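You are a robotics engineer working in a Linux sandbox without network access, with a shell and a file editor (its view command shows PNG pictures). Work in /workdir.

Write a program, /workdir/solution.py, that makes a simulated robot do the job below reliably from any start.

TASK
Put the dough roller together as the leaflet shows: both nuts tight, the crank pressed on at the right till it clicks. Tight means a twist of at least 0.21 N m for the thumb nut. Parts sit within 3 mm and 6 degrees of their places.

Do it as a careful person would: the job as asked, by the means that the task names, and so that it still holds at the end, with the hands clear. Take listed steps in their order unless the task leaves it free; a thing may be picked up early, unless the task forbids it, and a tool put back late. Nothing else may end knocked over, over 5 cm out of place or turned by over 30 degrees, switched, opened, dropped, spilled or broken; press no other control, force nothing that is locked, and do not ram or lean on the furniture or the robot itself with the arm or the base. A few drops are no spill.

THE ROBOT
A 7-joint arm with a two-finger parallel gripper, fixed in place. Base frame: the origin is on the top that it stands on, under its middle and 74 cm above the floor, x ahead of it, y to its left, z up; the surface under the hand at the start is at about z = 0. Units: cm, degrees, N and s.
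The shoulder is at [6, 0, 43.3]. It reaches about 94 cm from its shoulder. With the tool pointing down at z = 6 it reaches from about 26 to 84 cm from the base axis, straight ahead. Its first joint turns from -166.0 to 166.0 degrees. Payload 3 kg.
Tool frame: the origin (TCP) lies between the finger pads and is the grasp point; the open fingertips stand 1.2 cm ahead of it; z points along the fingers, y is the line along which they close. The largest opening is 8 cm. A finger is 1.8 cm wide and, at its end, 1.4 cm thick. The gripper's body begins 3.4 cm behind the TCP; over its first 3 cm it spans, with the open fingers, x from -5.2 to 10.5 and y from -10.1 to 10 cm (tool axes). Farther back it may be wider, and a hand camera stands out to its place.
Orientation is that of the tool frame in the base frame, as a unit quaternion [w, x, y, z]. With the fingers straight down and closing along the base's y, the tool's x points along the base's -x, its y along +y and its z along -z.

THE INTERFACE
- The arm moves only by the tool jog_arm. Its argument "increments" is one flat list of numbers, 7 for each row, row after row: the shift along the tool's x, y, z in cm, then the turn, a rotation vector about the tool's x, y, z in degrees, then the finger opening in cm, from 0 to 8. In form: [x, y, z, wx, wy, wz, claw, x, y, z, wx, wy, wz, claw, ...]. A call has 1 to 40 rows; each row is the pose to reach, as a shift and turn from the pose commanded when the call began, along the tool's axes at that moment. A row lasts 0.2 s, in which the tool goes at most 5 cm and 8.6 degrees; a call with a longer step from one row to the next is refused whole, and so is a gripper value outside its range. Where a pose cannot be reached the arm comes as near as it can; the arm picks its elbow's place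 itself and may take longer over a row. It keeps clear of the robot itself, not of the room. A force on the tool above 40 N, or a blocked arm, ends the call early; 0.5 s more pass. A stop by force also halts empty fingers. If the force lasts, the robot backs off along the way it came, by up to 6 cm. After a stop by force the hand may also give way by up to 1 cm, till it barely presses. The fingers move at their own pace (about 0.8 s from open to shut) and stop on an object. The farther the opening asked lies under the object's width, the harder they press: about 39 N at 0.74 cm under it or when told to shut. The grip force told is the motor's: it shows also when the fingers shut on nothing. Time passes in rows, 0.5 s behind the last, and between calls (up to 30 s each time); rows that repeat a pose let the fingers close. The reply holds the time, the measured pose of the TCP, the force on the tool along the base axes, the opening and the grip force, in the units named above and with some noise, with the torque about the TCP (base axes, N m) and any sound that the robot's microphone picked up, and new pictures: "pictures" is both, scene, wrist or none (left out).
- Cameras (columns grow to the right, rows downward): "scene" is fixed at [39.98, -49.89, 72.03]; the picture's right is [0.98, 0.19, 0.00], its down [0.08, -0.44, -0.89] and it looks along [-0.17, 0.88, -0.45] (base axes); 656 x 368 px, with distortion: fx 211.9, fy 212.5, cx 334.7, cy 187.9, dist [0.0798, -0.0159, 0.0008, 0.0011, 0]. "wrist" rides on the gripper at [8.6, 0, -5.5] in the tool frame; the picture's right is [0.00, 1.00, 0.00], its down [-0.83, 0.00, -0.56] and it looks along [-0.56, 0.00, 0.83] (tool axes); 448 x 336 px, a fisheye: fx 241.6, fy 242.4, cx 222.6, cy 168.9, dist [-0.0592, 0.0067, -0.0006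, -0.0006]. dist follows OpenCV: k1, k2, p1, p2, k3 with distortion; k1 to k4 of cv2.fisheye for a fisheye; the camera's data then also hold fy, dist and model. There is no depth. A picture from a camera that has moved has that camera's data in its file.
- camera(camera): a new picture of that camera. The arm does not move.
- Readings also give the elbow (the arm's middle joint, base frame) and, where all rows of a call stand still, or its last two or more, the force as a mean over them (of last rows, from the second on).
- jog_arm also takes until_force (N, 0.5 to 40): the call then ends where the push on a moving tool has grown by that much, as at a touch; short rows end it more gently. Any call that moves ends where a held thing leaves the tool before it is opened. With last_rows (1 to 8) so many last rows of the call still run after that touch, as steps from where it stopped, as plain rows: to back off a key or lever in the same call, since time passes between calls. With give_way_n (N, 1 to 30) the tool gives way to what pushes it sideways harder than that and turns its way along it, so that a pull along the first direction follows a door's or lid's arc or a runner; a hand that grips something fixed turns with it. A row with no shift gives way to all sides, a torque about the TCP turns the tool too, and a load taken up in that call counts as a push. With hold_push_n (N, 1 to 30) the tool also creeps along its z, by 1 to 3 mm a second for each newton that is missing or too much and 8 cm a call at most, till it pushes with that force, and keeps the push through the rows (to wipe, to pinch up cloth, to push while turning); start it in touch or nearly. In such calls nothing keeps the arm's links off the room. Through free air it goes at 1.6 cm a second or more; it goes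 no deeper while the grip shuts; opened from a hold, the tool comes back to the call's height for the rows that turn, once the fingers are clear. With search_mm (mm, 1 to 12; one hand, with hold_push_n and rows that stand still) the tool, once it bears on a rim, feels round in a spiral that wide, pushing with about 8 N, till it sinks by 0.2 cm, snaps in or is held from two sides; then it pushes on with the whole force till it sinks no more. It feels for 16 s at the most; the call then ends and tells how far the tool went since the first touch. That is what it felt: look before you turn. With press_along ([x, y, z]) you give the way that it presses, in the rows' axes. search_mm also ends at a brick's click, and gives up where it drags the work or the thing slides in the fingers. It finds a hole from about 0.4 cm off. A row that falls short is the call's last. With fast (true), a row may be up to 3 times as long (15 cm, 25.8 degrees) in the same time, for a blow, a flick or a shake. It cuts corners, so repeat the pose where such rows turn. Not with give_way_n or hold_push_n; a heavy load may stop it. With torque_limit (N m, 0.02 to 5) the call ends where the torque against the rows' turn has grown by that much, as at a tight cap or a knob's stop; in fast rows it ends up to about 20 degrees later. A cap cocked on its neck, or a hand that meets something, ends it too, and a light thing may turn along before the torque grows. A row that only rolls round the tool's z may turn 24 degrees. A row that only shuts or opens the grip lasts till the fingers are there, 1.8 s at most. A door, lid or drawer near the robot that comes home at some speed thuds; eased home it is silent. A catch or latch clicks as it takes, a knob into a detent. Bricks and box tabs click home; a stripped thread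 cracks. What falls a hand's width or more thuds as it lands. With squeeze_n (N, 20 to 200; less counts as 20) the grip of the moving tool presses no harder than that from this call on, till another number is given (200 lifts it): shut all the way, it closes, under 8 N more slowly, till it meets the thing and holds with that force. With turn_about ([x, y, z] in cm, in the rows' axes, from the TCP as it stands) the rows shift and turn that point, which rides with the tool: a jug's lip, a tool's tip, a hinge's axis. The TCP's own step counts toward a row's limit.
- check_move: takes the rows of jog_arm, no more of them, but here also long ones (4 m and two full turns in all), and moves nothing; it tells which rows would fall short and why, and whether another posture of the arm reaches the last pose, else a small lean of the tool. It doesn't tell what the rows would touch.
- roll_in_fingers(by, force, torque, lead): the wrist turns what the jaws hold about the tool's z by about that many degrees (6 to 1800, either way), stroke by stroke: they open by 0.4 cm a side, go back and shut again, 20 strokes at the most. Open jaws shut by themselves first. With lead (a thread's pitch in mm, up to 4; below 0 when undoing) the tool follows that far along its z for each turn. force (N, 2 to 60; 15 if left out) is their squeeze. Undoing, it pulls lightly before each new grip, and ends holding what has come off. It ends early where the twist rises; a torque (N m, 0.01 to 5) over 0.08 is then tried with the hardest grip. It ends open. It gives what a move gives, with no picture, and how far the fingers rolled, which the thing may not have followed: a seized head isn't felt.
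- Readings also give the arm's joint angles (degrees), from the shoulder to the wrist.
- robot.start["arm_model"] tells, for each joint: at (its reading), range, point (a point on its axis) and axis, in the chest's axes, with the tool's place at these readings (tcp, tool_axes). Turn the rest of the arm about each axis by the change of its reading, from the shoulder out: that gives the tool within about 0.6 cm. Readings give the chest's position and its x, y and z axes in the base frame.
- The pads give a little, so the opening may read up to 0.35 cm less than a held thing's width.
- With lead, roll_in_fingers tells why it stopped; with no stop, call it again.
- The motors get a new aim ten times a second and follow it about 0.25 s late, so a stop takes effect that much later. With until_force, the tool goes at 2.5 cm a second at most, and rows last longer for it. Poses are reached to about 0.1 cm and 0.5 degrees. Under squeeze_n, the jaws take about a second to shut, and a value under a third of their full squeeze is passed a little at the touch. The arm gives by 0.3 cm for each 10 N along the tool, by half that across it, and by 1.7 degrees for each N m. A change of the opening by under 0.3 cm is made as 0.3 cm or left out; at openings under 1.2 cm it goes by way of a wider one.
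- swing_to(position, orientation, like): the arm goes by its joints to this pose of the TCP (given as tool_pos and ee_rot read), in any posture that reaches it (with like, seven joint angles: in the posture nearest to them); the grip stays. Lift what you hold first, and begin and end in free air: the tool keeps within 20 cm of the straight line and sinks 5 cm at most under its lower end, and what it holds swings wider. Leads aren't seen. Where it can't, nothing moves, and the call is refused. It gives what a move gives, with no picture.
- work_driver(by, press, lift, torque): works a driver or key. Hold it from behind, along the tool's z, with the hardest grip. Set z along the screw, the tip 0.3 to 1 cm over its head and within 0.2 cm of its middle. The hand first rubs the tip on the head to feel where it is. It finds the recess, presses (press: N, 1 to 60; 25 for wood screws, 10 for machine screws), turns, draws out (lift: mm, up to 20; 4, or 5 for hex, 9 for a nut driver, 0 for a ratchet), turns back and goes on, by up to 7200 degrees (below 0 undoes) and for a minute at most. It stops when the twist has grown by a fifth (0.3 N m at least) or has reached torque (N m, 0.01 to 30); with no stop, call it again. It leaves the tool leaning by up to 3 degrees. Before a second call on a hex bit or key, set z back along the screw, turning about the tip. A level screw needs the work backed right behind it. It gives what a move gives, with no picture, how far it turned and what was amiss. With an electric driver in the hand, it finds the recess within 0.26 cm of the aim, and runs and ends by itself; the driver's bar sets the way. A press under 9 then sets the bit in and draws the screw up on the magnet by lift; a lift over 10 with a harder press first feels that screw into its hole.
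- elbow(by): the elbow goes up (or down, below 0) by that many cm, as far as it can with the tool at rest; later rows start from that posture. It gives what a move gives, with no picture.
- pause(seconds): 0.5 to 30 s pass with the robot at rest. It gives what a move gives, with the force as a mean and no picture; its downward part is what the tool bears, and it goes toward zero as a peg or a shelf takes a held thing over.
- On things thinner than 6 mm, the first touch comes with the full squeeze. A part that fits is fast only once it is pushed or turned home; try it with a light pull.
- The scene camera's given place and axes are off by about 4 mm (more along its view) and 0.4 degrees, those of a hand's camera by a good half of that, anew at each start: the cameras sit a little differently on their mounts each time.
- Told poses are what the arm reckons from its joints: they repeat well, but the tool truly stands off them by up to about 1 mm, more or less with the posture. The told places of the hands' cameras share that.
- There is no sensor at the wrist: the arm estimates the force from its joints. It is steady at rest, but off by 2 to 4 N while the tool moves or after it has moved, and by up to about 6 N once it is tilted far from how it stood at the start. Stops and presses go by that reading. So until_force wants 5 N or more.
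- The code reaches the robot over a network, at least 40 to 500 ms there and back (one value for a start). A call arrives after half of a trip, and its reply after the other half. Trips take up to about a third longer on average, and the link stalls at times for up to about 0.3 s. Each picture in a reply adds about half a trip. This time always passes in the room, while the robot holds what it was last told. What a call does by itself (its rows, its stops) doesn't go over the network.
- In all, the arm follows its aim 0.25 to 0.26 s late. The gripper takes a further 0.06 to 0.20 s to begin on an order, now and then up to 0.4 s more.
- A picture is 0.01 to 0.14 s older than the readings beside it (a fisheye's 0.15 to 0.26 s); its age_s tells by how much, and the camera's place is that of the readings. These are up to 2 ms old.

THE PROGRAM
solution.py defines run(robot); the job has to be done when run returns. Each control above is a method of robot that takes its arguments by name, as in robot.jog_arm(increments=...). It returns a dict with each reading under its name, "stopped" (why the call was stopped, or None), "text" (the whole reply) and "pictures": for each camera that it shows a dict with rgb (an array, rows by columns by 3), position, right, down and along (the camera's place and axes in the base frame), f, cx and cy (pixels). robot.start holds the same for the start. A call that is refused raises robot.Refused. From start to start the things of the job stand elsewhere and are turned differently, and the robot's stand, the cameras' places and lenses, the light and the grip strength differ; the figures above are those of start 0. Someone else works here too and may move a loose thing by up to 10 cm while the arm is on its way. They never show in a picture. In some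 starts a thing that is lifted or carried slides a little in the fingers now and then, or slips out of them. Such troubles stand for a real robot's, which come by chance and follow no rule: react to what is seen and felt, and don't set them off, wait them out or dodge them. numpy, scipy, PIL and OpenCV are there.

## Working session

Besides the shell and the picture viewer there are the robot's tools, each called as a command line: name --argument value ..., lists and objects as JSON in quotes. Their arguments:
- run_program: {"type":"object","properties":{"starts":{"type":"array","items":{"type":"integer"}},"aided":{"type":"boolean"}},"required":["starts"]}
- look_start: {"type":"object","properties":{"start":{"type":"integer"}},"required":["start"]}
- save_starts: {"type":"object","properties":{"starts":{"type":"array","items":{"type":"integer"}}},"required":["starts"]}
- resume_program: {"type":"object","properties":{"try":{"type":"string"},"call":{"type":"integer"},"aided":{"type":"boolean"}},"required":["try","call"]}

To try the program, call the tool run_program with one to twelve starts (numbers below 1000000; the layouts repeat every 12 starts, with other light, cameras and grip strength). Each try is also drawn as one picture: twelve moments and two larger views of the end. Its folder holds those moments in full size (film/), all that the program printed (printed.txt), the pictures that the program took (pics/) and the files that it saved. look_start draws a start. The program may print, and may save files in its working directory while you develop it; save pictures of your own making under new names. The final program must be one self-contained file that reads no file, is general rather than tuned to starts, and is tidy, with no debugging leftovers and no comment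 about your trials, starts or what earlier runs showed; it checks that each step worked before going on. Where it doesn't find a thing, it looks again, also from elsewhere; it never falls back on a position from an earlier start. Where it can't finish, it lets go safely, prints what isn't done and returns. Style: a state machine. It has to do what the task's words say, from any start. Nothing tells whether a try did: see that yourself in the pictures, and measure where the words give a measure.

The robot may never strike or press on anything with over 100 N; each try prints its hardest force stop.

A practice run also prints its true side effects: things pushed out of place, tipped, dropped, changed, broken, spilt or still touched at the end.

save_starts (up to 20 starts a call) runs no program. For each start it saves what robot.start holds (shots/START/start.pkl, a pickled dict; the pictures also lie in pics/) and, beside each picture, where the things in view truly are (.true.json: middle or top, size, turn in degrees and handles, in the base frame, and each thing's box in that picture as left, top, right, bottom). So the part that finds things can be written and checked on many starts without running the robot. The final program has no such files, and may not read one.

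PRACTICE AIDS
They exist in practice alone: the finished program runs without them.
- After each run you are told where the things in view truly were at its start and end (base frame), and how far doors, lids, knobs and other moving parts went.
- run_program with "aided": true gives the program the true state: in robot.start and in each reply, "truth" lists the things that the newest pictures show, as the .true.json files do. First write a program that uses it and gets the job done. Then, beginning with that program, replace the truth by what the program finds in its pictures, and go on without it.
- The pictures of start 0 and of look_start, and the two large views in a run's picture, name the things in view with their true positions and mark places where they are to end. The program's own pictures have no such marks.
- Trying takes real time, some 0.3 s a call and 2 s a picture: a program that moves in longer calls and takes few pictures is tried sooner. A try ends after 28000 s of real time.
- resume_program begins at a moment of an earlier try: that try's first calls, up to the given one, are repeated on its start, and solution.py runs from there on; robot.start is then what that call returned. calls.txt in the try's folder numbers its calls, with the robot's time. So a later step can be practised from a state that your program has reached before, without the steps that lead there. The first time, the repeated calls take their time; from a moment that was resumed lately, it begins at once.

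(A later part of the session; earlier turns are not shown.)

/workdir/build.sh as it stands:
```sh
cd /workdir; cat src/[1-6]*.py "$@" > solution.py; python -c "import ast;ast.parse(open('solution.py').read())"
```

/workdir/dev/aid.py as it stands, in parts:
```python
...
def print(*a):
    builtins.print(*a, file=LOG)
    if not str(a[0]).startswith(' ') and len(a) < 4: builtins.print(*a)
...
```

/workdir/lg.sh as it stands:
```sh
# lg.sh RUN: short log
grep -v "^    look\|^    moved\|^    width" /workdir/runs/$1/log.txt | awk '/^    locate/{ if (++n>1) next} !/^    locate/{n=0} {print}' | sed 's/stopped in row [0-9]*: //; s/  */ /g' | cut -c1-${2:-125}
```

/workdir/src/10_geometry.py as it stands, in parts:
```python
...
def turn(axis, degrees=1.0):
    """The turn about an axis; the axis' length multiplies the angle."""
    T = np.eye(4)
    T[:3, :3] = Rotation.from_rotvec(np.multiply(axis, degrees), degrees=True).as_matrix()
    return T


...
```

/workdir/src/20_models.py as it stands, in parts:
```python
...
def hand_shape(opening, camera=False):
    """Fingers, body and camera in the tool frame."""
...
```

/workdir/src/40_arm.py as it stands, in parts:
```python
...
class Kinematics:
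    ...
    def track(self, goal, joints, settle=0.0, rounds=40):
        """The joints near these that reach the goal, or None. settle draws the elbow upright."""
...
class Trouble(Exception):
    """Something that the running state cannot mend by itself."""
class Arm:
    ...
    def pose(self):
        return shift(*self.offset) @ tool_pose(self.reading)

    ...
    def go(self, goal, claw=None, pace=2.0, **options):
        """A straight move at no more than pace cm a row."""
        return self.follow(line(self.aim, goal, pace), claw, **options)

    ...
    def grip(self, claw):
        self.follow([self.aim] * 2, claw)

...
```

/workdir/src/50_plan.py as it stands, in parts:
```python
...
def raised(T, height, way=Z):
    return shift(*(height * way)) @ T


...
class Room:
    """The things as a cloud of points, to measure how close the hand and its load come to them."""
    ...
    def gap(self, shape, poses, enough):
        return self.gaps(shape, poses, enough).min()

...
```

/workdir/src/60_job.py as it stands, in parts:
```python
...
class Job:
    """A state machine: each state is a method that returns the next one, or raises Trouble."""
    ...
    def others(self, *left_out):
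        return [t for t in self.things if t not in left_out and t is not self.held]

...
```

resume_program --try "032_start19" --call 294

```text
start 19: the program ran to its end; ended at 670 s after 11 calls; force stops 0; side effects: none; picture: runs/036_start19/film.png
truly, at the start (base frame, cm): roller base middle [41.2, -34.0, 6.5], turned -44.0 degrees; bearing block middle [25.8, -27.8, 1.9], turned -26.0 degrees; bearing block middle [21.4, -22.5, 1.9], turned -24.0 degrees; bearing block middle [48.5, -55.5, 1.9], turned -22.0 degrees; bearing block middle [50.2, -45.4, 1.9], turned -53.0 degrees; plain roller middle [24.2, -12.4, 2.3], turned 61.0 degrees; drive roller middle [29.0, -5.7, 2.3], turned -119.0 degrees; dough shelf middle [19.5, -37.1, 3.1], turned -52.0 degrees; top block middle [53.7, -48.5, 0.8], turned -49.0 degrees; dough shelf middle [35.8, -48.6, 3.1], turned -34.0 degrees; top block middle [56.0, -39.2, 0.8], turned -55.0 degrees; tie bar middle [68.9, -46.5, 0.4], turned -48.0 degrees; thumb nut middle [57.8, -61.0, 0.8], turned -24.0 degrees; thumb nut middle [58.7, -54.0, 0.8], turned -18.0 degrees; roller crank middle [49.5, -64.7, 1.1], turned 44.0 degrees; roller rest middle [26.2, -8.8, 0.8], turned -29.0 degrees
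truly, at the end (base frame, cm): roller base middle [41.2, -34.0, 6.5], turned -44.0 degrees; bearing block middle [35.4, -28.3, 3.2], turned -44.0 degrees; bearing block middle [35.5, -28.3, 6.9], turned -44.0 degrees; bearing block middle [47.1, -39.7, 6.9], turned 136.0 degrees; bearing block middle [47.1, -39.7, 3.2], turned -44.0 degrees; plain roller middle [41.4, -34.0, 4.4], turned 46.0 degrees; drive roller middle [42.1, -34.8, 8.1], turned 45.0 degrees; dough shelf middle [38.0, -37.3, 4.5], turned -44.0 degrees; top block middle [47.1, -39.6, 9.6], turned -44.0 degrees; dough shelf middle [44.5, -30.6, 4.5], turned -44.0 degrees; top block middle [35.4, -28.3, 9.6], turned -44.0 degrees; tie bar middle [42.5, -32.6, 10.8], turned 136.0 degrees; thumb nut middle [57.8, -61.0, 0.8], turned -24.0 degrees; thumb nut middle [58.7, -54.0, 0.8], turned -18.0 degrees; roller crank middle [49.5, -64.7, 1.1], turned 44.0 degrees; roller leaflet middle [65.0, -19.5, 13.3], turned -36.0 degrees
resuming /workdir/runs/032_start19/s_643.0_111-carry.pkl
```

```bash
cd /workdir && sh lg.sh 036_start19
```

```text
resuming /workdir/runs/032_start19/s_643.0_111-carry.pkl
 held tie bar sup 0.79 seen 80 [-0.03 -0.01 0.03 -0.03 -0.28 0.08] match 0.66
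 base sup 0.62 seen 97 [-0.06 0.03 -0.06 -0. -0.01 -0.03] 
 insert True [ 0.04 -0.05 0.76] [ 0.6 0.7 -1.1]
 wiggled [ 0.09 -0.12 -0.11] [-0.8 1.4 10.4] None
 verify tie bar sup 0.84 seen 127 [-0.03 0.04 -0.02 -0.05 0.77 -0.15] match 0.83
```

```bash
cd /workdir && cat > dev/drop.py <<'EOF'

# practice only: lets parts fall to test the recovery
_carry = Job.carry
RNG = []
def carry(self):
    import os
    if not RNG: RNG.append(np.random.default_rng(int(os.getcwd().split('start')[-1])))
    rng, t = RNG[0], self.held
    if not getattr(t, 'tested', False):
        t.tested = True
        if rng.random() < DROP.get(t.kind.name, 0.6):
            arm = self.arm
            goal = raised(arm.aim, rng.uniform(1, 3)) @ turn(Y, rng.uniform(-30, 30))
            if self.kinematics.track(goal, arm.joints) is not None and Room(self.others()).gap(hand_shape(8., True), [goal], 1) >= 1: arm.go(goal)
            arm.grip(min(arm.width + 2, 8)); arm.go(raised(arm.aim, 2)); arm.grip(0.0)
            print('DROPPED', t.kind.name, arm.pose[:3, 3], 'x', 'x')
            raise Trouble('test drop')
    return _carry(self)
carry.__name__ = 'carry'
Job.carry = carry
DROP = {'plain roller': 0.3, 'drive roller': 0.3}
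EOF
sh build.sh dev/aid.py dev/drop.py
```

```text
(no output)
```

run_program --starts '[24,25,27,28]'

```text
start 24: the program crashed; ended at 964 s after 453 calls; force stops 0; side effects: roller shelf0 on the floor; picture: runs/037_start24/film.png
truly, at the start (base frame, cm): roller base middle [47.9, 14.9, 6.5], turned -3.0 degrees; bearing block middle [27.1, 5.9, 1.9], turned 10.0 degrees; bearing block middle [19.7, -0.2, 1.9], turned 22.0 degrees; bearing block middle [60.8, 7.8, 1.9], turned 12.0 degrees; bearing block middle [67.8, 9.7, 1.9], turned -18.0 degrees; plain roller middle [22.0, 17.3, 2.3], turned 72.0 degrees; drive roller middle [25.5, 24.8, 2.3], turned -108.0 degrees; dough shelf middle [40.0, -6.1, 3.1], turned 0.0 degrees; top block middle [62.3, 16.7, 0.8], turned -10.0 degrees; dough shelf middle [55.9, -2.5, 3.1], turned -13.0 degrees; top block middle [69.0, 17.3, 0.8], turned -22.0 degrees; tie bar middle [72.3, 25.9, 0.4], turned 18.0 degrees; thumb nut middle [83.2, 11.9, 0.8], turned -1.0 degrees; thumb nut middle [76.5, 12.7, 0.8], turned 16.0 degrees; roller crank middle [73.0, -4.5, 1.1], turned 115.0 degrees
truly, at the end (base frame, cm): roller base middle [47.9, 14.9, 6.5], turned -3.0 degrees; bearing block middle [39.8, 15.4, 3.3], turned -3.0 degrees; bearing block middle [19.7, -0.2, 1.9], turned 22.0 degrees; bearing block middle [58.0, 5.1, 1.6], turned -29.0 degrees; bearing block middle [55.9, 14.6, 3.3], turned 177.0 degrees; plain roller middle [47.8, 15.0, 4.4], turned 87.0 degrees; drive roller middle [25.5, 24.8, 2.3], turned -108.0 degrees; top block middle [62.3, 16.7, 0.8], turned -10.0 degrees; dough shelf middle [48.2, 19.7, 4.5], turned -3.0 degrees; top block middle [69.1, 18.3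, 0.8], turned -21.0 degrees; tie bar middle [72.3, 25.9, 0.4], turned 18.0 degrees; thumb nut middle [83.2, 11.9, 0.8], turned -1.0 degrees; thumb nut middle [76.5, 12.7, 0.8], turned 16.0 degrees; roller crank middle [73.0, -4.5, 1.1], turned 115.0 degrees; roller leaflet middle [43.2, 43.5, 13.3], turned 4.0 degrees; roller rest middle [23.3, 21.2, 0.8], turned -18.0 degrees
Trouble in 'carry': test drop
Trouble in 'carry': test drop
Trouble in 'carry': test drop
Trouble in 'carry': test drop
Trouble in 'choose': no dough shelf is found
Trouble in 'choose': no dough shelf is found
Trouble in 'choose': no dough shelf is found
Trouble in 'choose': no dough shelf is found
Trouble in 'choose': no dough shelf is found
solution.py:548: RuntimeWarning: invalid value encountered in divide
  aside = self.slopes / (self.slopes ** 2).sum(1, keepdims=True)
solution.py:792: RuntimeWarning: invalid value encountered in divide
  weight = inside / inside.sum() - ring / ring.sum()
Traceback (most recent call last):
  File "solution.py", line 2041, in run
    state = job.advance(state) if hasattr(job, 'advance') else state()
            ~~~~~~~~~~~^^^^^^^
  File "solution.py", line 1475, in advance
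    return state()
  File "solution.py", line 1677, in search
    self.take_stock(views)
    ~~~~~~~~~~~~~~~^^^^^^^
  File "solution.py", line 1624, in take_stock
    for found in find(whole, whole.rests, 1, views, self.others(*self.built()), centre, 35):
                 ~~~~^^^^^^^^^^^^^^^^^^^^^^^^^^^^^^^^^^^^^^^^^^^^^^^^^^^^^^^^^^^^^^^^^^^^^^
  File "solution.py", line 841, in find
    for score, T in (c for rest in rests for c in chart.candidates(shape, rest, count + 2) if c[0] > kind.doubt):
                    ^^^^^^^^^^^^^^^^^^^^^^^^^^^^^^^^^^^^^^^^^^^^^^^^^^^^^^^^^^^^^^^^^^^^^^^^^^^^^^^^^^^^^^^^^^^^
  File "solution.py", line 841, in <genexpr>
    for score, T in (c for rest in rests for c in chart.candidates(shape, rest, count + 2) if c[0] > kind.doubt):
                                                  ~~~~~~~~~~~~~~~~^^^^^^^^^^^^^^^^^^^^^^^^
  File "solution.py", line 802, in candidates
    size = len(stencils[0][1])
               ~~~~~~~~^^^
IndexError: list index out of range

start 25: the program ran to its end; ended at 1301 s after 582 calls; force stops 1, the hardest at 40 N; side effects: none; picture: runs/037_start25/film.png
truly, at the start (base frame, cm): roller base middle [40.4, -38.3, 6.5], turned -49.0 degrees; bearing block middle [20.3, -31.1, 1.9], turned -24.0 degrees; bearing block middle [20.6, -22.6, 1.9], turned -79.0 degrees; bearing block middle [50.4, -51.6, 1.9], turned -34.0 degrees; bearing block middle [43.1, -63.7, 1.9], turned -52.0 degrees; plain roller middle [29.8, -18.7, 2.3], turned 50.0 degrees; drive roller middle [35.8, -13.0, 2.3], turned -130.0 degrees; dough shelf middle [24.7, -46.2, 3.1], turned -40.0 degrees; top block middle [60.6, -39.3, 0.8], turned -49.0 degrees; dough shelf middle [34.7, -57.3, 3.1],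 turned -47.0 degrees; top block middle [52.3, -60.3, 0.8], turned -54.0 degrees; tie bar middle [70.5, -51.2, 0.4], turned -43.0 degrees; thumb nut middle [59.4, -61.2, 0.8], turned -74.0 degrees; thumb nut middle [69.9, -43.3, 0.8], turned -41.0 degrees; roller crank middle [49.7, -70.2, 1.1], turned 29.0 degrees
truly, at the end (base frame, cm): roller base middle [40.4, -38.4, 6.5], turned -50.0 degrees; bearing block middle [35.1, -32.2, 3.3], turned 130.0 degrees; bearing block middle [45.5, -44.6, 3.3], turned -49.0 degrees; bearing block middle [47.9, -54.8, 0.9], turned -60.0 degrees; bearing block middle [36.1, -40.4, 3.9], turned -156.0 degrees; plain roller middle [48.0, -20.5, 1.7], turned 20.0 degrees; drive roller middle [35.8, -13.0, 2.3], turned -130.0 degrees; dough shelf middle [24.7, -46.2, 3.1], turned -40.0 degrees; top block middle [60.6, -39.3, 0.8], turned -49.0 degrees; dough shelf middle [34.7, -57.3, 3.1], turned -47.0 degrees; top block middle [52.3, -60.3, 0.8], turned -54.0 degrees; tie bar middle [70.5, -51.2, 0.4], turned -43.0 degrees; thumb nut middle [59.4, -61.2, 0.8], turned -74.0 degrees; thumb nut middle [69.9, -43.3, 0.8], turned -41.0 degrees; roller crank middle [49.7, -70.2, 1.1], turned 29.0 degrees; roller leaflet middle [66.0, -17.7, 13.3], turned -49.0 degrees
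Trouble in 'carry': test drop
Trouble in 'carry': test drop
Trouble in 'carry': the held thing left the tool; the commanded pose is now the measured one
Trouble in 'carry': test drop
Trouble in 'insert': the plain roller does not go in
Trouble in 'insert': the plain roller does not go in
Trouble in 'carry': stopped in row 25: the force on the tool changed by as much as was asked; the commanded pose now lies on the row's line, as far along as the tool got
Trouble in 'search': stopped in row 8: the force on the tool changed by as much as was asked; the commanded pose now lies on the row's line, as far along as the tool got
Trouble in 'drag': stopped in row 9: the force on the tool passed its limit at 40 N (the readings are from after the stop); the commanded pose is now the measured one
Trouble in 'drag': the plain roller did not come along as it should
Not done: plain roller, rear shelf, front shelf, right upper bearing block, left upper bearing block, drive roller, right top block, left top block, tie bar, right thumb nut, left thumb nut, crank

start 27: the program crashed; ended at 1070 s after 456 calls; force stops 0; side effects: roller shelf0 on the floor; picture: runs/037_start27/film.png
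truly, at the start (base frame, cm): roller base middle [40.9, -34.1, 6.5], turned -22.0 degrees; bearing block middle [23.7, -28.3, 1.9], turned -35.0 degrees; bearing block middle [16.0, -27.5, 1.9], turned -16.0 degrees; bearing block middle [48.8, -49.6, 1.9], turned -31.0 degrees; bearing block middle [49.4, -56.3, 1.9], turned -40.0 degrees; plain roller middle [21.5, -13.0, 2.3], turned 38.0 degrees; drive roller middle [28.5, -8.8, 2.3], turned -142.0 degrees; dough shelf middle [20.8, -43.3, 3.1], turned -49.0 degrees; top block middle [58.4, -40.2, 0.8], turned -65.0 degrees; dough shelf middle [37.5, -57.9, 3.1], turned -34.0 degrees; top block middle [56.8, -50.6, 0.8], turned -42.0 degrees; tie bar middle [73.9, -46.3, 0.4], turned -44.0 degrees; thumb nut middle [65.4, -51.6, 0.8], turned -60.0 degrees; thumb nut middle [62.5, -60.7, 0.8], turned -79.0 degrees; roller crank middle [54.2, -66.0, 1.1], turned 51.0 degrees
truly, at the end (base frame, cm): roller base middle [40.9, -34.1, 6.5], turned -22.0 degrees; bearing block middle [33.5, -31.1, 3.3], turned -22.0 degrees; bearing block middle [16.0, -27.5, 1.9], turned -16.0 degrees; bearing block middle [53.7, -53.4, 0.9], turned 169.0 degrees; bearing block middle [48.5, -37.2, 3.3], turned -22.0 degrees; plain roller middle [41.0, -34.1, 4.4], turned 68.0 degrees; drive roller middle [28.5, -8.8, 2.3], turned -142.0 degrees; top block middle [58.4, -40.2, 0.8], turned -65.0 degrees; dough shelf middle [42.7, -29.9, 4.5], turned 158.0 degrees; top block middle [59.1, -51.1, 0.8], turned 1.0 degrees; tie bar middle [73.9, -46.3, 0.4], turned -44.0 degrees; thumb nut middle [65.4, -51.6, 0.8], turned -60.0 degrees; thumb nut middle [62.5, -60.7, 0.8], turned -79.0 degrees; roller crank middle [54.2, -66.0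, 1.1], turned 51.0 degrees; roller leaflet middle [60.5, -13.1, 13.3], turned -50.0 degrees; roller rest middle [24.7, -10.5, 0.8], turned -52.0 degrees
Trouble in 'carry': test drop
Trouble in 'carry': test drop
Trouble in 'choose': no dough shelf is found
Trouble in 'choose': no dough shelf is found
Trouble in 'choose': no dough shelf is found
Trouble in 'choose': no dough shelf is found
Trouble in 'choose': no dough shelf is found
Trouble in 'choose': no dough shelf is found
Traceback (most recent call last):
  File "solution.py", line 2041, in run
    state = job.advance(state) if hasattr(job, 'advance') else state()
            ~~~~~~~~~~~^^^^^^^
  File "solution.py", line 1475, in advance
    return state()
  File "solution.py", line 1682, in search
    self.take_stock(views)
    ~~~~~~~~~~~~~~~^^^^^^^
  File "solution.py", line 1625, in take_stock
    pose = min((found.pose @ twin for twin in whole.twins), key=lambda T: apart(T, self.base.pose)[1])
  File "solution.py", line 1625, in <lambda>
    pose = min((found.pose @ twin for twin in whole.twins), key=lambda T: apart(T, self.base.pose)[1])
                                                                          ~~~~~^^^^^^^^^^^^^^^^^^^
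  File "solution.py", line 61, in apart
    step = as_step(inverse(A) @ B)
  File "solution.py", line 52, in as_step
    return np.r_[T[:3, 3], Rotation.from_matrix(T[:3, :3]).as_rotvec(degrees=True)]
                           ~~~~~~~~~~~~~~~~~~~~^^^^^^^^^^^
  File "scipy/spatial/transform/_rotation.pyx", line 1143, in scipy.spatial.transform._rotation.Rotation.from_matrix
ValueError: Non-positive determinant (left-handed or null coordinate frame) in rotation matrix 0: [[ 0.  0. -0.]
 [ 0.  0. -0.]
 [-0. -0.  0.]].

start 28: the program ran to its end; ended at 575 s after 271 calls; force stops 0; side effects: none; picture: runs/037_start28/film.png
truly, at the start (base frame, cm): roller base middle [42.6, -35.9, 6.5], turned -60.0 degrees; bearing block middle [30.3, -27.2, 1.9], turned -63.0 degrees; bearing block middle [17.1, -32.1, 1.9], turned -33.0 degrees; bearing block middle [44.3, -57.5, 1.9], turned -26.0 degrees; bearing block middle [49.0, -50.6, 1.9], turned -62.0 degrees; plain roller middle [26.2, -11.0, 2.3], turned 52.0 degrees; drive roller middle [32.0, -5.1, 2.3], turned -128.0 degrees; dough shelf middle [22.9, -44.5, 3.1], turned -45.0 degrees; top block middle [59.4, -45.4, 0.8], turned -74.0 degrees; dough shelf middle [34.8, -53.2, 3.1], turned -47.0 degrees; top block middle [61.9, -56.5, 0.8], turned -49.0 degrees; tie bar middle [63.6, -35.5, 0.4], turned -43.0 degrees; thumb nut middle [57.3, -64.6, 0.8], turned -39.0 degrees; thumb nut middle [66.9, -47.8, 0.8], turned -41.0 degrees; roller crank middle [48.3, -67.5, 1.1], turned 48.0 degrees; roller leaflet middle [61.4, -10.1, 13.3], turned -43.0 degrees
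truly, at the end (base frame, cm): roller base middle [42.6, -35.9, 6.5], turned -60.0 degrees; bearing block middle [46.7, -42.9, 3.3], turned -59.0 degrees; bearing block middle [38.5, -29.0, 3.3], turned 120.0 degrees; bearing block middle [44.3, -57.5, 1.9], turned -25.0 degrees; bearing block middle [49.0, -50.6, 1.9], turned -62.0 degrees; plain roller middle [42.6, -35.9, 4.4], turned 30.0 degrees; drive roller middle [32.0, -5.1, 2.3], turned -128.0 degrees; dough shelf middle [22.5, -47.6, 2.2], turned -20.0 degrees; top block middle [59.4, -45.4, 0.8], turned -74.0 degrees; dough shelf middle [36.5, -55.3, 3.1], turned -39.0 degrees; top block middle [61.9, -56.5, 0.8], turned -49.0 degrees; tie bar middle [63.6, -35.5, 0.4], turned -43.0 degrees; thumb nut middle [57.3, -64.6, 0.8], turned -39.0 degrees; thumb nut middle [66.9, -47.8, 0.8], turned -41.0 degrees; roller crank middle [48.3, -67.5, 1.1], turned 48.0 degrees
Trouble in 'carry': test drop
Trouble in 'grasp': the fingers did not shut on the dough shelf as they should
Trouble in 'approach': the dough shelf is not where it was
Trouble in 'approach': the dough shelf is not where it was
Trouble in 'approach': the dough shelf is not where it was
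Trouble in 'approach': the dough shelf is not where it was
Trouble in 'approach': the dough shelf is not where it was
Trouble in 'approach': the dough shelf is not where it was
Trouble in 'approach': the dough shelf is not where it was
Not done: rear shelf, front shelf, right upper bearing block, left upper bearing block, drive roller, right top block, left top block, tie bar, right thumb nut, left thumb nut, crank
```

```bash
cd /workdir && wc -l src/* && cat build.sh && cat src/10_geometry.py src/20_models.py
```

```text
  237 src/10_geometry.py
  218 src/20_models.py
  264 src/30_fit.py
  135 src/35_find.py
  195 src/40_arm.py
  378 src/50_plan.py
  556 src/60_job.py
 1983 total
cd /workdir; cat src/[1-6]*.py "$@" > solution.py; python -c "import ast;ast.parse(open('solution.py').read())"
import copy
import functools
import itertools

import cv2
import numpy as np
from scipy import ndimage
from scipy.spatial.transform import Rotation

# ---------------------------------------------------------------- geometry

X, Y, Z = np.eye(3)


def unit(v):
    v = np.asarray(v, float)
    return v / (np.linalg.norm(v, axis=-1, keepdims=True) + 1e-12)


def shift(x=0.0, y=0.0, z=0.0):
    T = np.eye(4)
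    T[:3, 3] = x, y, z
    return T


def turn(axis, degrees=1.0):
    """The turn about an axis; the axis' length multiplies the angle."""
    T = np.eye(4)
    T[:3, :3] = Rotation.from_rotvec(np.multiply(axis, degrees), degrees=True).as_matrix()
    return T


def frame(x_axis, y_axis, z_axis, origin=(0, 0, 0)):
    T = shift(*origin)
    T[:3, :3] = Rotation.from_matrix(np.array([x_axis, y_axis, z_axis], float).T).as_matrix()
    return T


def inverse(T):
    U = np.eye(4)
    U[:3, :3] = T[:3, :3].T
    U[:3, 3] = -T[:3, :3].T @ T[:3, 3]
    return U


def apply(T, points):
    return np.asarray(points, float) @ T[:3, :3].T + T[:3, 3]


def as_step(T):
    """A pose as six numbers: shift in cm and rotation vector in degrees."""
    return np.r_[T[:3, 3], Rotation.from_matrix(T[:3, :3]).as_rotvec(degrees=True)]


def from_step(step):
    return shift(*step[:3]) @ turn(step[3:])


def apart(A, B):
    """Distance and angle between two poses."""
    step = as_step(inverse(A) @ B)
    return np.linalg.norm(step[:3]), np.linalg.norm(step[3:])


def heading(v):
    return np.degrees(np.arctan2(v[1], v[0]))


def angle_between(u, v):
    return np.degrees(np.arccos(np.clip(np.dot(u, v), -1, 1)))


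def steps(low, high, pitch):
    """Evenly spread values from low to high, no farther apart than pitch."""
    return np.linspace(low, high, int(np.ceil((high - low) / pitch - 1e-6)) + 1)


def grid(*axes):
    return np.stack(np.meshgrid(*axes, indexing="ij"), -1).reshape(-1, len(axes))


class Solid:
    """A box, or with axis (0, 1, 2) the cylinder that fills this box."""

    def __init__(self, colour, x, y, z, axis=None, rims=(-1, 1)):
        bounds = np.sort(np.array([(-b, b) if np.isscalar(b) else b for b in (x, y, z)], float))
        self.colour, self.axis, self.rims = colour, axis, rims
        self.centre, self.half = bounds.mean(1), (bounds[:, 1] - bounds[:, 0]) / 2
        if axis is not None:
            self.across = [i for i in range(3) if i != axis]
            self.radius = self.half[self.across[0]]

    def distance(self, points):
        """Signed distance of points from the surface."""
        q = np.abs(points - self.centre) - self.half
        if self.axis is not None:
            radial = np.linalg.norm((points - self.centre)[..., self.across], axis=-1)
            q = np.stack([radial - self.radius, q[..., self.axis]], -1)
        return np.linalg.norm(np.maximum(q, 0), axis=-1) + np.minimum(q.max(-1), 0)

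    def entry(self, origin, rays, grow=0.0):
        """How far along each ray it enters the solid; inf where it misses."""
        o = origin - self.centre
        d = np.where(np.abs(rays) < 1e-9, 1e-9, rays)
        a, b = (-self.half - grow - o) / d, (self.half + grow - o) / d
        near, far = np.minimum(a, b).max(1), np.maximum(a, b).min(1)
        if self.axis is not None:
            o, d = o[self.across], d[:, self.across]
            dd, od = (d * d).sum(1), d @ o
            square = od * od - dd * (o @ o - (self.radius + grow) ** 2)
            root = np.sqrt(np.maximum(square, 0))
            near = np.maximum(near, (-od - root) / dd)
            far = np.where(square > 0, np.minimum(far, (root - od) / dd), -np.inf)
        return np.where((near < far) & (near > 0), near, np.inf)

    def skin(self, pitch):
        """Points spread over the surface, and their normals."""
        points, normals = [], []
        if self.axis is None:
            for i, side in itertools.product(range(3), (-1, 1)):
                points.append(grid(*[[side * h] if j == i else steps(-h, h, pitch)
                                     for j, h in enumerate(self.half)]))
                normals.append(np.tile(side * np.eye(3)[i], (len(points[-1]), 1)))
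        else:
            along, length = np.eye(3)[self.axis], self.half[self.axis]
            ring = circle(self.axis, self.radius, pitch)[0]
            for h in steps(-length, length, pitch):
                points.append(ring + h * along)
                normals.append(ring / self.radius)
            for side, r in itertools.product((-1, 1), steps(0, self.radius, pitch)[:-1]):
                points.append(circle(self.axis, r, pitch)[0] + side * length * along)
                normals.append(np.tile(side * along, (len(points[-1]), 1)))
        return np.vstack(points) + self.centre, np.vstack(normals)


def rod(colour, axis, radius, span, at=(0.0, 0.0), rims=(-1, 1)):
    """A cylinder along an axis; at is its place along the other two."""
    bounds = [(c - radius, c + radius) for c in at]
    bounds.insert(axis, span)
    return Solid(colour, *bounds, axis=axis, rims=rims)


def circle(axis, radius, pitch):
    """Points and tangents of a circle about a coordinate axis."""
    count = max(8, int(np.ceil(2 * np.pi * radius / pitch))) if radius else 1
    angle = (np.arange(count)[:, None] + 0.5) * 2 * np.pi / count
    u, v = np.eye(3)[(axis + 1) % 3], np.eye(3)[(axis + 2) % 3]
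    return radius * (np.cos(angle) * u + np.sin(angle) * v), np.cos(angle) * v - np.sin(angle) * u


class Shape:
    """A union of solids. Bores are rods that only show as rims in its faces."""

    def __init__(self, solids, bores=(), pitch=0.25, edges=True):
        self.solids, self.bores, self.pitch = list(solids), list(bores), pitch
        self.low = np.min([s.centre - s.half for s in self.solids], 0)
        self.high = np.max([s.centre + s.half for s in self.solids], 0)
        self.centre = (self.low + self.high) / 2
        self.radius = np.linalg.norm(self.high - self.centre)
        if edges:
            self.edges, self.tangents = self._creases()

    def distance(self, points):
        return np.min([s.distance(points) for s in self.solids], 0)

    def skin(self, pitch):
        """Points of the outer surface, their normals and colours."""
        parts = [s.skin(pitch) for s in self.solids]
        points, normals = (np.vstack(a) for a in zip(*parts))
        colours = np.concatenate([[s.colour] * len(p) for s, (p, _) in zip(self.solids, parts)])
        outer = self.distance(points + 0.02 * normals) > 0.01
        return points[outer], normals[outer], colours[outer]

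    def _creases(self):
        found = []
        for solid in self.solids:
            for points, tangents, u, v in self._edges_of(solid):
                probes = [points + 0.01 * (a * u + b * v) for a in (-1, 1) for b in (-1, 1)]
                crease = sum(self.distance(p) < 0 for p in probes) % 2 == 1
                found.append(np.c_[points, tangents][crease])
        for bore in self.bores:
            found += [np.c_[p, t] for p, t, _, _ in self._edges_of(bore, self.pitch * 0.7)]
        found = np.vstack(found + [np.zeros((0, 6))])
        return found[:, :3], found[:, 3:]

    def _edges_of(self, solid, pitch=None):
        axes, pitch = np.eye(3), pitch or self.pitch
        if solid.axis is not None:
            ring, tangents = circle(solid.axis, solid.radius, pitch)
            for side in solid.rims:
                end = solid.centre + side * solid.half * axes[solid.axis]
                yield ring + end, tangents, unit(ring), axes[solid.axis]
            return
        for i, a, b in itertools.product(range(3), (-1, 1), (-1, 1)):
            u, v = axes[(i + 1) % 3], axes[(i + 2) % 3]
            corner = solid.centre + solid.half * (a * u + b * v)
            points = corner + self._stations(solid.half[i], pitch)[:, None] * axes[i]
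            yield points, np.tile(axes[i], (len(points), 1)), u, v

    @staticmethod
    def _stations(half, pitch):
        marks = steps(-half, half, pitch)
        return (marks[1:] + marks[:-1]) / 2

    def outline(self, eye):
        """Points and tangents of the creases and of the round sides as seen from eye."""
        points, tangents = [self.edges], [self.tangents]
        for s in self.solids:
            if s.axis is None:
                continue
            along = np.eye(3)[s.axis]
            toward = (eye - s.centre) * (1 - along)
            cosine = s.radius / np.linalg.norm(toward)
            if cosine > 0.9:
                continue
            line = s.centre + self._stations(s.half[s.axis], self.pitch)[:, None] * along
            sideways = np.sqrt(1 - cosine ** 2) * np.cross(along, unit(toward))
            for side in (-1, 1):
                points.append(line + s.radius * (cosine * unit(toward) + side * sideways))
                tangents.append(np.tile(along, (len(line), 1)))
        return np.vstack(points), np.vstack(tangents)


def cast(bodies, origin, rays, grow=0.0):
    """Distance to the first of the (shape, pose) bodies along unit rays, and the colour there."""
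    reach, colour = np.full(len(rays), np.inf), np.zeros(len(rays), int)
    for shape, T in bodies:
        centre = apply(T, shape.centre) - origin
        close = np.flatnonzero(centre @ centre - (rays @ centre) ** 2 < (shape.radius + abs(grow)) ** 2)
        if not len(close):
            continue
        o, d = apply(inverse(T), origin), rays[close] @ T[:3, :3]
        for solid in shape.solids:
            t = solid.entry(o, d, grow)
            nearer = t < reach[close]
            reach[close[nearer]], colour[close[nearer]] = t[nearer], solid.colour
    return reach, colour


# ---------------------------------------------------------------- the hand and the kit

WOOD, BLUE, RED, DARK, WHITE, STEEL, BROWN = range(7)
PALETTE = np.array([(190, 170, 122), (55, 85, 150), (200, 65, 60), (55, 55, 55),
                    (225, 225, 220), (170, 170, 170), (135, 85, 58)], float)
SHINY = np.isin(np.arange(len(PALETTE)), (WHITE, STEEL))
OPPONENT = np.array([(1 / 3, 1 / 3, 1 / 3), (-0.6, -0.6, 1.2), (1.0, -1.0, 0.0)], np.float32)
TONE = np.log(PALETTE + 30) @ OPPONENT.T

OPEN = 8.0
PAD_HALF, PAD_TIP = 0.9, 1.2
DOWN = frame(-X, Y, -Z)
CAMERA = frame(Y, (-0.827, 0, -0.562), (-0.562, 0, 0.827), (8.6, 0, -5.5))


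@functools.lru_cache(64)
def hand_shape(opening, camera=False):
    """Fingers, body and camera in the tool frame."""
    solids = [Solid(WHITE, 2.1, 10.1, (-6.0, -3.6)), Solid(WHITE, 2.7, 10.4, (-15.0, -6.0)),
              Solid(DARK, (-5.3, -2.4), 1.8, (-8.4, -4.6)), rod(WHITE, 2, 4.6, (-17.0, -10.3))]
    if camera:
        solids += [Solid(DARK, (7.0, 10.9), 1.5, (-8.5, -4.9)), Solid(DARK, (2.5, 7.2), 0.8, (-10.2, -6.9))]
    for side in (-1, 1):
        for colour, width, inner, outer, span in ((DARK, PAD_HALF, 0.0, 1.45, (-0.8, PAD_TIP)),
                                                  (WHITE, 1.0, 0.9, 2.1, (-2.0, -0.8)),
                                                  (WHITE, 1.05, 1.2, 2.7, (-3.6, -1.8))):
            solids.append(Solid(colour, width, (side * (opening / 2 + inner), side * (opening / 2 + outer)), span))
    return Shape(solids, edges=False)


STAND_SHAPE = Shape([Solid(DARK, (-5.0, 14.6), (-13.5, 21.8), (6.2, 10.2)), rod(WHITE, 2, 8.0, (10.0, 36.0), (6.0, 0.0))],
                    pitch=0.8)

POST_X, POST_Y, POST_TOP, SHORT_POST_TOP, PLATE_TOP, SOCKET_Y = 8.1, 1.9, 13.0, 10.0, 1.4, 4.7
BLOCK_HEIGHT, TOP_HEIGHT, BAR_HEIGHT, AXLE_HEIGHT = 3.7, 1.6, 0.8, 3.0
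SHAFT_END = 11.1
THREAD_LENGTH, THREAD_PITCH_MM, TIGHT = 0.75, 1.25, 0.21


def base_shape():
    solids = [Solid(STEEL, 9.43, 7.43, (PLATE_TOP - 0.1, PLATE_TOP))]  # its sides only mirror the table
    rim = (PLATE_TOP, PLATE_TOP + 1.0)
    for a in (-1, 1):
        solids += [rod(STEEL, 2, 0.39, (PLATE_TOP, SHORT_POST_TOP), (a * POST_X, -POST_Y), rims=(1,)),
                   rod(STEEL, 2, 0.39, (PLATE_TOP, 12.85), (a * POST_X, POST_Y), rims=(1,))]
        y = a * SOCKET_Y
        for b in (-1, 1):
            solids += [Solid(DARK, 3.47, (y + b * 1.61, y + b * 1.97), rim),
                       Solid(DARK, (b * 3.11, b * 3.47), (y - 1.97, y + 1.97), rim)]
    return Shape(solids, pitch=0.4)


def leaflet_shape():
    return Shape([Solid(WHITE, 21.0, (0.0, 32.0), (-0.3, 0.0))], pitch=0.8)


def post_holes(height):
    return [rod(DARK, 2, 0.48, (0, height), (0, a * POST_Y)) for a in (-1, 1)]


def roller_shape(colour, right_end):
    return Shape([rod(colour, 0, 1.75, 6.63), rod(STEEL, 0, 0.59, (-8.92, right_end - 0.18)),
                  rod(STEEL, 0, 0.42, (-9.1, right_end)), rod(STEEL, 0, 0.85, 7.05, rims=())],
                 [rod(STEEL, 0, 1.0, 6.63)])


BASE_SHAPE = base_shape()
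BLOCK_SHAPE = Shape([Solid(BLUE, 0.9, 2.9, (0, 2.4))]
                    + [Solid(BLUE, 0.9, (a * 0.67, a * 2.9), (0, BLOCK_HEIGHT)) for a in (-1, 1)],
                    post_holes(BLOCK_HEIGHT), 0.2)
TOP_SHAPE = Shape([Solid(DARK, 0.9, 2.9, (0, TOP_HEIGHT))], post_holes(TOP_HEIGHT), 0.2)
BAR_SHAPE = Shape([Solid(STEEL, 9.5, 1.1, (0, BAR_HEIGHT))],
                  [rod(DARK, 2, 0.49, (0, BAR_HEIGHT), (a * POST_X, 0)) for a in (-1, 1)])
NUT_SHAPE = Shape([rod(RED, 2, 1.46, (0.55, 1.6)), rod(RED, 2, 0.8, (0, 0.55), rims=())],
                  [rod(DARK, 2, 0.42, (0, 1.6))], 0.15)
SHELF_SHAPE = Shape([Solid(WHITE, 3.0, 1.45, (0, 4.1)), Solid(WHITE, 6.38, 2.48, (4.1, 4.62))]
                    + [Solid(WHITE, (a * 5.84, a * 6.38), 2.48, (4.1, 6.08)) for a in (-1, 1)], pitch=0.3)
PLAIN_SHAPE = roller_shape(WHITE, 9.1)
DRIVE_SHAPE = roller_shape(STEEL, SHAFT_END)
CRANK_SHAPE = Shape([rod(STEEL, 0, 1.08, (0, 1.95)), Solid(STEEL, (0, 0.7), (0.8, 5.5), 0.67),
                     rod(STEEL, 0, 1.1, (0, 0.7), (5.5, 0)), rod(BROWN, 0, 1.07, (0.7, 4.92), (5.5, 0))],
                    [rod(DARK, 0, 0.78, (0, 1.4), rims=(-1,))], 0.2)
REST_SHAPE = Shape([Solid(BROWN, 6.0, 7.0, (0, 0.6))]
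                   + [Solid(BROWN, (x - 0.5, x + 0.5), (y - 0.3, y + 0.3), (0.6, 1.6))
                      for x in (-5, 5) for y in (-6.3, -1.7, 1.7, 6.3)], pitch=0.5)

HALF_TURN = turn(Z, 180)
ON_FACE, ON_END, UPSIDE_DOWN = turn(Y, 90), turn(X, 90), turn(X, 180)


class Kind:
    """A kind of thing.

    pinches are the places to take it, as (point, closing axis, width, cost). twins are the turns that leave
    it fit for its place, rests the ways it can lie on the table, the usual one first. postures are the rests
    with all that look the same."""

    def __init__(self, name, shape, pinches=(), twins=(HALF_TURN,), rests=(), pitch=0.4):
        self.name, self.shape, self.pinches = name, shape, pinches
        self.twins, self.telltale, self.doubt = [np.eye(4), *twins], None, 0.3
        self.skin = shape.skin(pitch)[0]
        self.rests = [self.grounded(T) for T in (np.eye(4), *rests)]
        self.balance = self.skin.mean(0)
        mirrors = [T for T in self.twins if np.allclose(apply(T, shape.centre), shape.centre, atol=0.05)]
        postures = {tuple(np.round((rest @ T)[2, :3], 2) + 0): rest @ T for rest in self.rests for T in mirrors}
        self.postures = [shift(*apply(T, shape.centre) * (-1, -1, 0)) @ T for T in postures.values()]

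    def grounded(self, pose):
        return shift(z=-apply(pose, self.skin)[:, 2].min()) @ pose

    def askew(self, pose):
        """By how many degrees the thing lies tipped over in this pose."""
        return min(angle_between(pose[2, :3], twin[2, :3]) for twin in self.twins)


def around(axis, pitch, whole=360):
    return [turn(axis, angle) for angle in range(0, whole, pitch)]


BASE = Kind("base", BASE_SHAPE)
BLOCK = Kind("bearing block", BLOCK_SHAPE,
             [((0, 0, 2.7), Y, 5.8, 0.0), ((0, 0, 1.85), Y, 5.8, 0.4), ((0, 0, 1.5), X, 1.8, 0.8)]
             + [((0, y, 2.7), X, 1.8, 0.5) for y in (-1.9, 1.9)] + [((0, y, 1.85), Z, 3.7, 0.5) for y in (-1.9, 1.9)],
             rests=(ON_FACE, ON_END, UPSIDE_DOWN))
TOP = Kind("top block", TOP_SHAPE,
           [((0, 0, 0.8), Y, 5.8, 0.0), ((0, 0, 0.8), X, 1.8, 0.3), ((0, 0, 0.8), Z, 1.6, 0.3)]
           + [((0, y, 0.8), X, 1.8, 0.6) for y in (-1.9, 1.9)],
           (HALF_TURN, shift(z=TOP_HEIGHT) @ UPSIDE_DOWN), (ON_FACE, ON_END))
BAR = Kind("tie bar", BAR_SHAPE,
           [((x, 0, 0.5), Y, 2.2, 0.2 * abs(x)) for x in (0, -2, 2, -4, 4, -5.5, 5.5, -7, 7)]
           + [((0, 0, 0.4), Z, 0.8, 0.3)],
           rests=(ON_END,))
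NUT = Kind("thumb nut", NUT_SHAPE, [((0, 0, 1.1), T[:3, 0], 2.92, 0.0) for T in around(Z, 30, 180)],
           around(Z, 30)[1:], (UPSIDE_DOWN, ON_FACE), 0.3)
SHELF = Kind("dough shelf", SHELF_SHAPE,
             [((x, 0, 5.2), Y, 4.96, 0.15 * abs(x)) for x in (0, -2.5, 2.5)] + [((0, 0, 2.8), Y, 2.9, 0.6)]
             + [((x, 0, 6.05), X, 0.54, 0.3) for x in (-6.11, 6.11)]
             + [((0, 0, 2.8), X, 6.0, 0.6), ((0, 0, 2.3), Z, 4.62, 0.6)],
             rests=(turn(X, 76), UPSIDE_DOWN))
ROLLER_PINCHES = [((x, 0, 0.3), Y, 3.5, abs(x)) for x in (0, -1.2, 1.2, -2.4, 2.4)]
ROLLS = [turn(X, angle) for angle in (-10, 10)]
PLAIN = Kind("plain roller", PLAIN_SHAPE, ROLLER_PINCHES, [HALF_TURN, *ROLLS, *(HALF_TURN @ ROLLS)])
DRIVE = Kind("drive roller", DRIVE_SHAPE, ROLLER_PINCHES, ROLLS)
CRANK = Kind("crank", CRANK_SHAPE,
             [((1.8, 0, 0), Y, 2.16, 0.0), ((2.0, 0, 0), Y, 2.16, 0.3), ((2.8, 5.5, 0), Y, 2.14, 3.0)],
             around(X, 15)[1:], (UPSIDE_DOWN, turn(Y, -90)), pitch=0.3)
REST = Kind("roller rest", REST_SHAPE, pitch=0.8)
LEAFLET = Kind("leaflet", leaflet_shape(), twins=(), pitch=1.0)
STAND = Kind("stand", STAND_SHAPE, pitch=0.8)
BASE.rests, LEAFLET.rests = [np.eye(4)], [turn(X, 54)]
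LEAFLET.skin = Solid(WHITE, 22.5, (0.6, 32.0), (-0.3, 0.8)).skin(1.0)[0]  # it is only roughly located
BASE.telltale = Shape([rod(STEEL, 2, 0.39, (10.4, 12.85), (x, POST_Y), rims=(1,)) for x in (-POST_X, POST_X)])
DRIVE.telltale = Shape([rod(STEEL, 0, 0.59, (9.5, SHAFT_END - 0.18), rims=(1,))])
BASE.doubt, REST.doubt = 0.45, 0.2
ROLLER_ON_REST = shift(z=2.33)
PLAIN.rests.insert(0, ROLLER_ON_REST)
DRIVE.rests.insert(0, ROLLER_ON_REST)

KIT = {BASE: 1, LEAFLET: 1, BLOCK: 4, NUT: 2, TOP: 2, SHELF: 2, PLAIN: 1, DRIVE: 1, BAR: 1, CRANK: 1, REST: 1}


class Step:
    """A part's place in the frame of the base, the way out of it, and how long that way is guided.

    falls is how far the part safely slides home by itself, and slack how high over its place it may seem."""

    def __init__(self, name, kind, place, guided, falls=0.0, slack=0.3, way=Z):
        self.name, self.kind, self.place, self.way = name, kind, shift(*place), way
        self.guided, self.falls, self.slack = guided, falls, slack
        self.part, self.done = None, False


def leaflet_steps():
    def pair(name, kind, z, y=0.0):
        return [Step(f"{side} {name}", kind, (x, y, z), POST_TOP - z, np.clip(SHORT_POST_TOP - 0.4 - z, 0, 5.5))
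                for side, x in (("right", POST_X), ("left", -POST_X))]

    upper = PLATE_TOP + BLOCK_HEIGHT
    top = upper + BLOCK_HEIGHT
    bar = top + TOP_HEIGHT
    return [*pair("lower bearing block", BLOCK, PLATE_TOP),
            Step("plain roller", PLAIN, (0, 0, PLATE_TOP + AXLE_HEIGHT), 1.6, 1.3),
            Step("rear shelf", SHELF, (0, SOCKET_Y, PLATE_TOP), 1.0, 0.8),
            Step("front shelf", SHELF, (0, -SOCKET_Y, PLATE_TOP), 1.0, 0.8),
            *pair("upper bearing block", BLOCK, upper),
            Step("drive roller", DRIVE, (0, 0, upper + AXLE_HEIGHT), 1.6, 1.3),
            *pair("top block", TOP, top),
            Step("tie bar", BAR, (0, POST_Y, bar), POST_TOP - bar, slack=0.13),
            *pair("thumb nut", NUT, bar + BAR_HEIGHT + THREAD_LENGTH, POST_Y),
            Step("crank", CRANK, (SHAFT_END - 1.4, 0, upper + AXLE_HEIGHT), 1.4, way=X)]


class Thing:
    def __init__(self, kind, pose):
        self.kind, self.pose, self.seated = kind, pose, False
        self.failed_grips = []

    @property
    def body(self):
        return self.kind.shape, self.pose

    @property
    def middle(self):
        return apply(self.pose, self.kind.shape.centre)


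def machine(things, base):
    """The base with the parts on it as one kind of thing."""
    solids = []
    for thing in things:
        for solid in thing.kind.shape.solids:
            solids.append(copy.copy(solid))
            solids[-1].centre = apply(inverse(base) @ thing.pose, solid.centre)
    whole = Kind("machine", Shape(solids, pitch=0.4))
    whole.rests, whole.telltale = BASE.rests, BASE.telltale
    return whole
```

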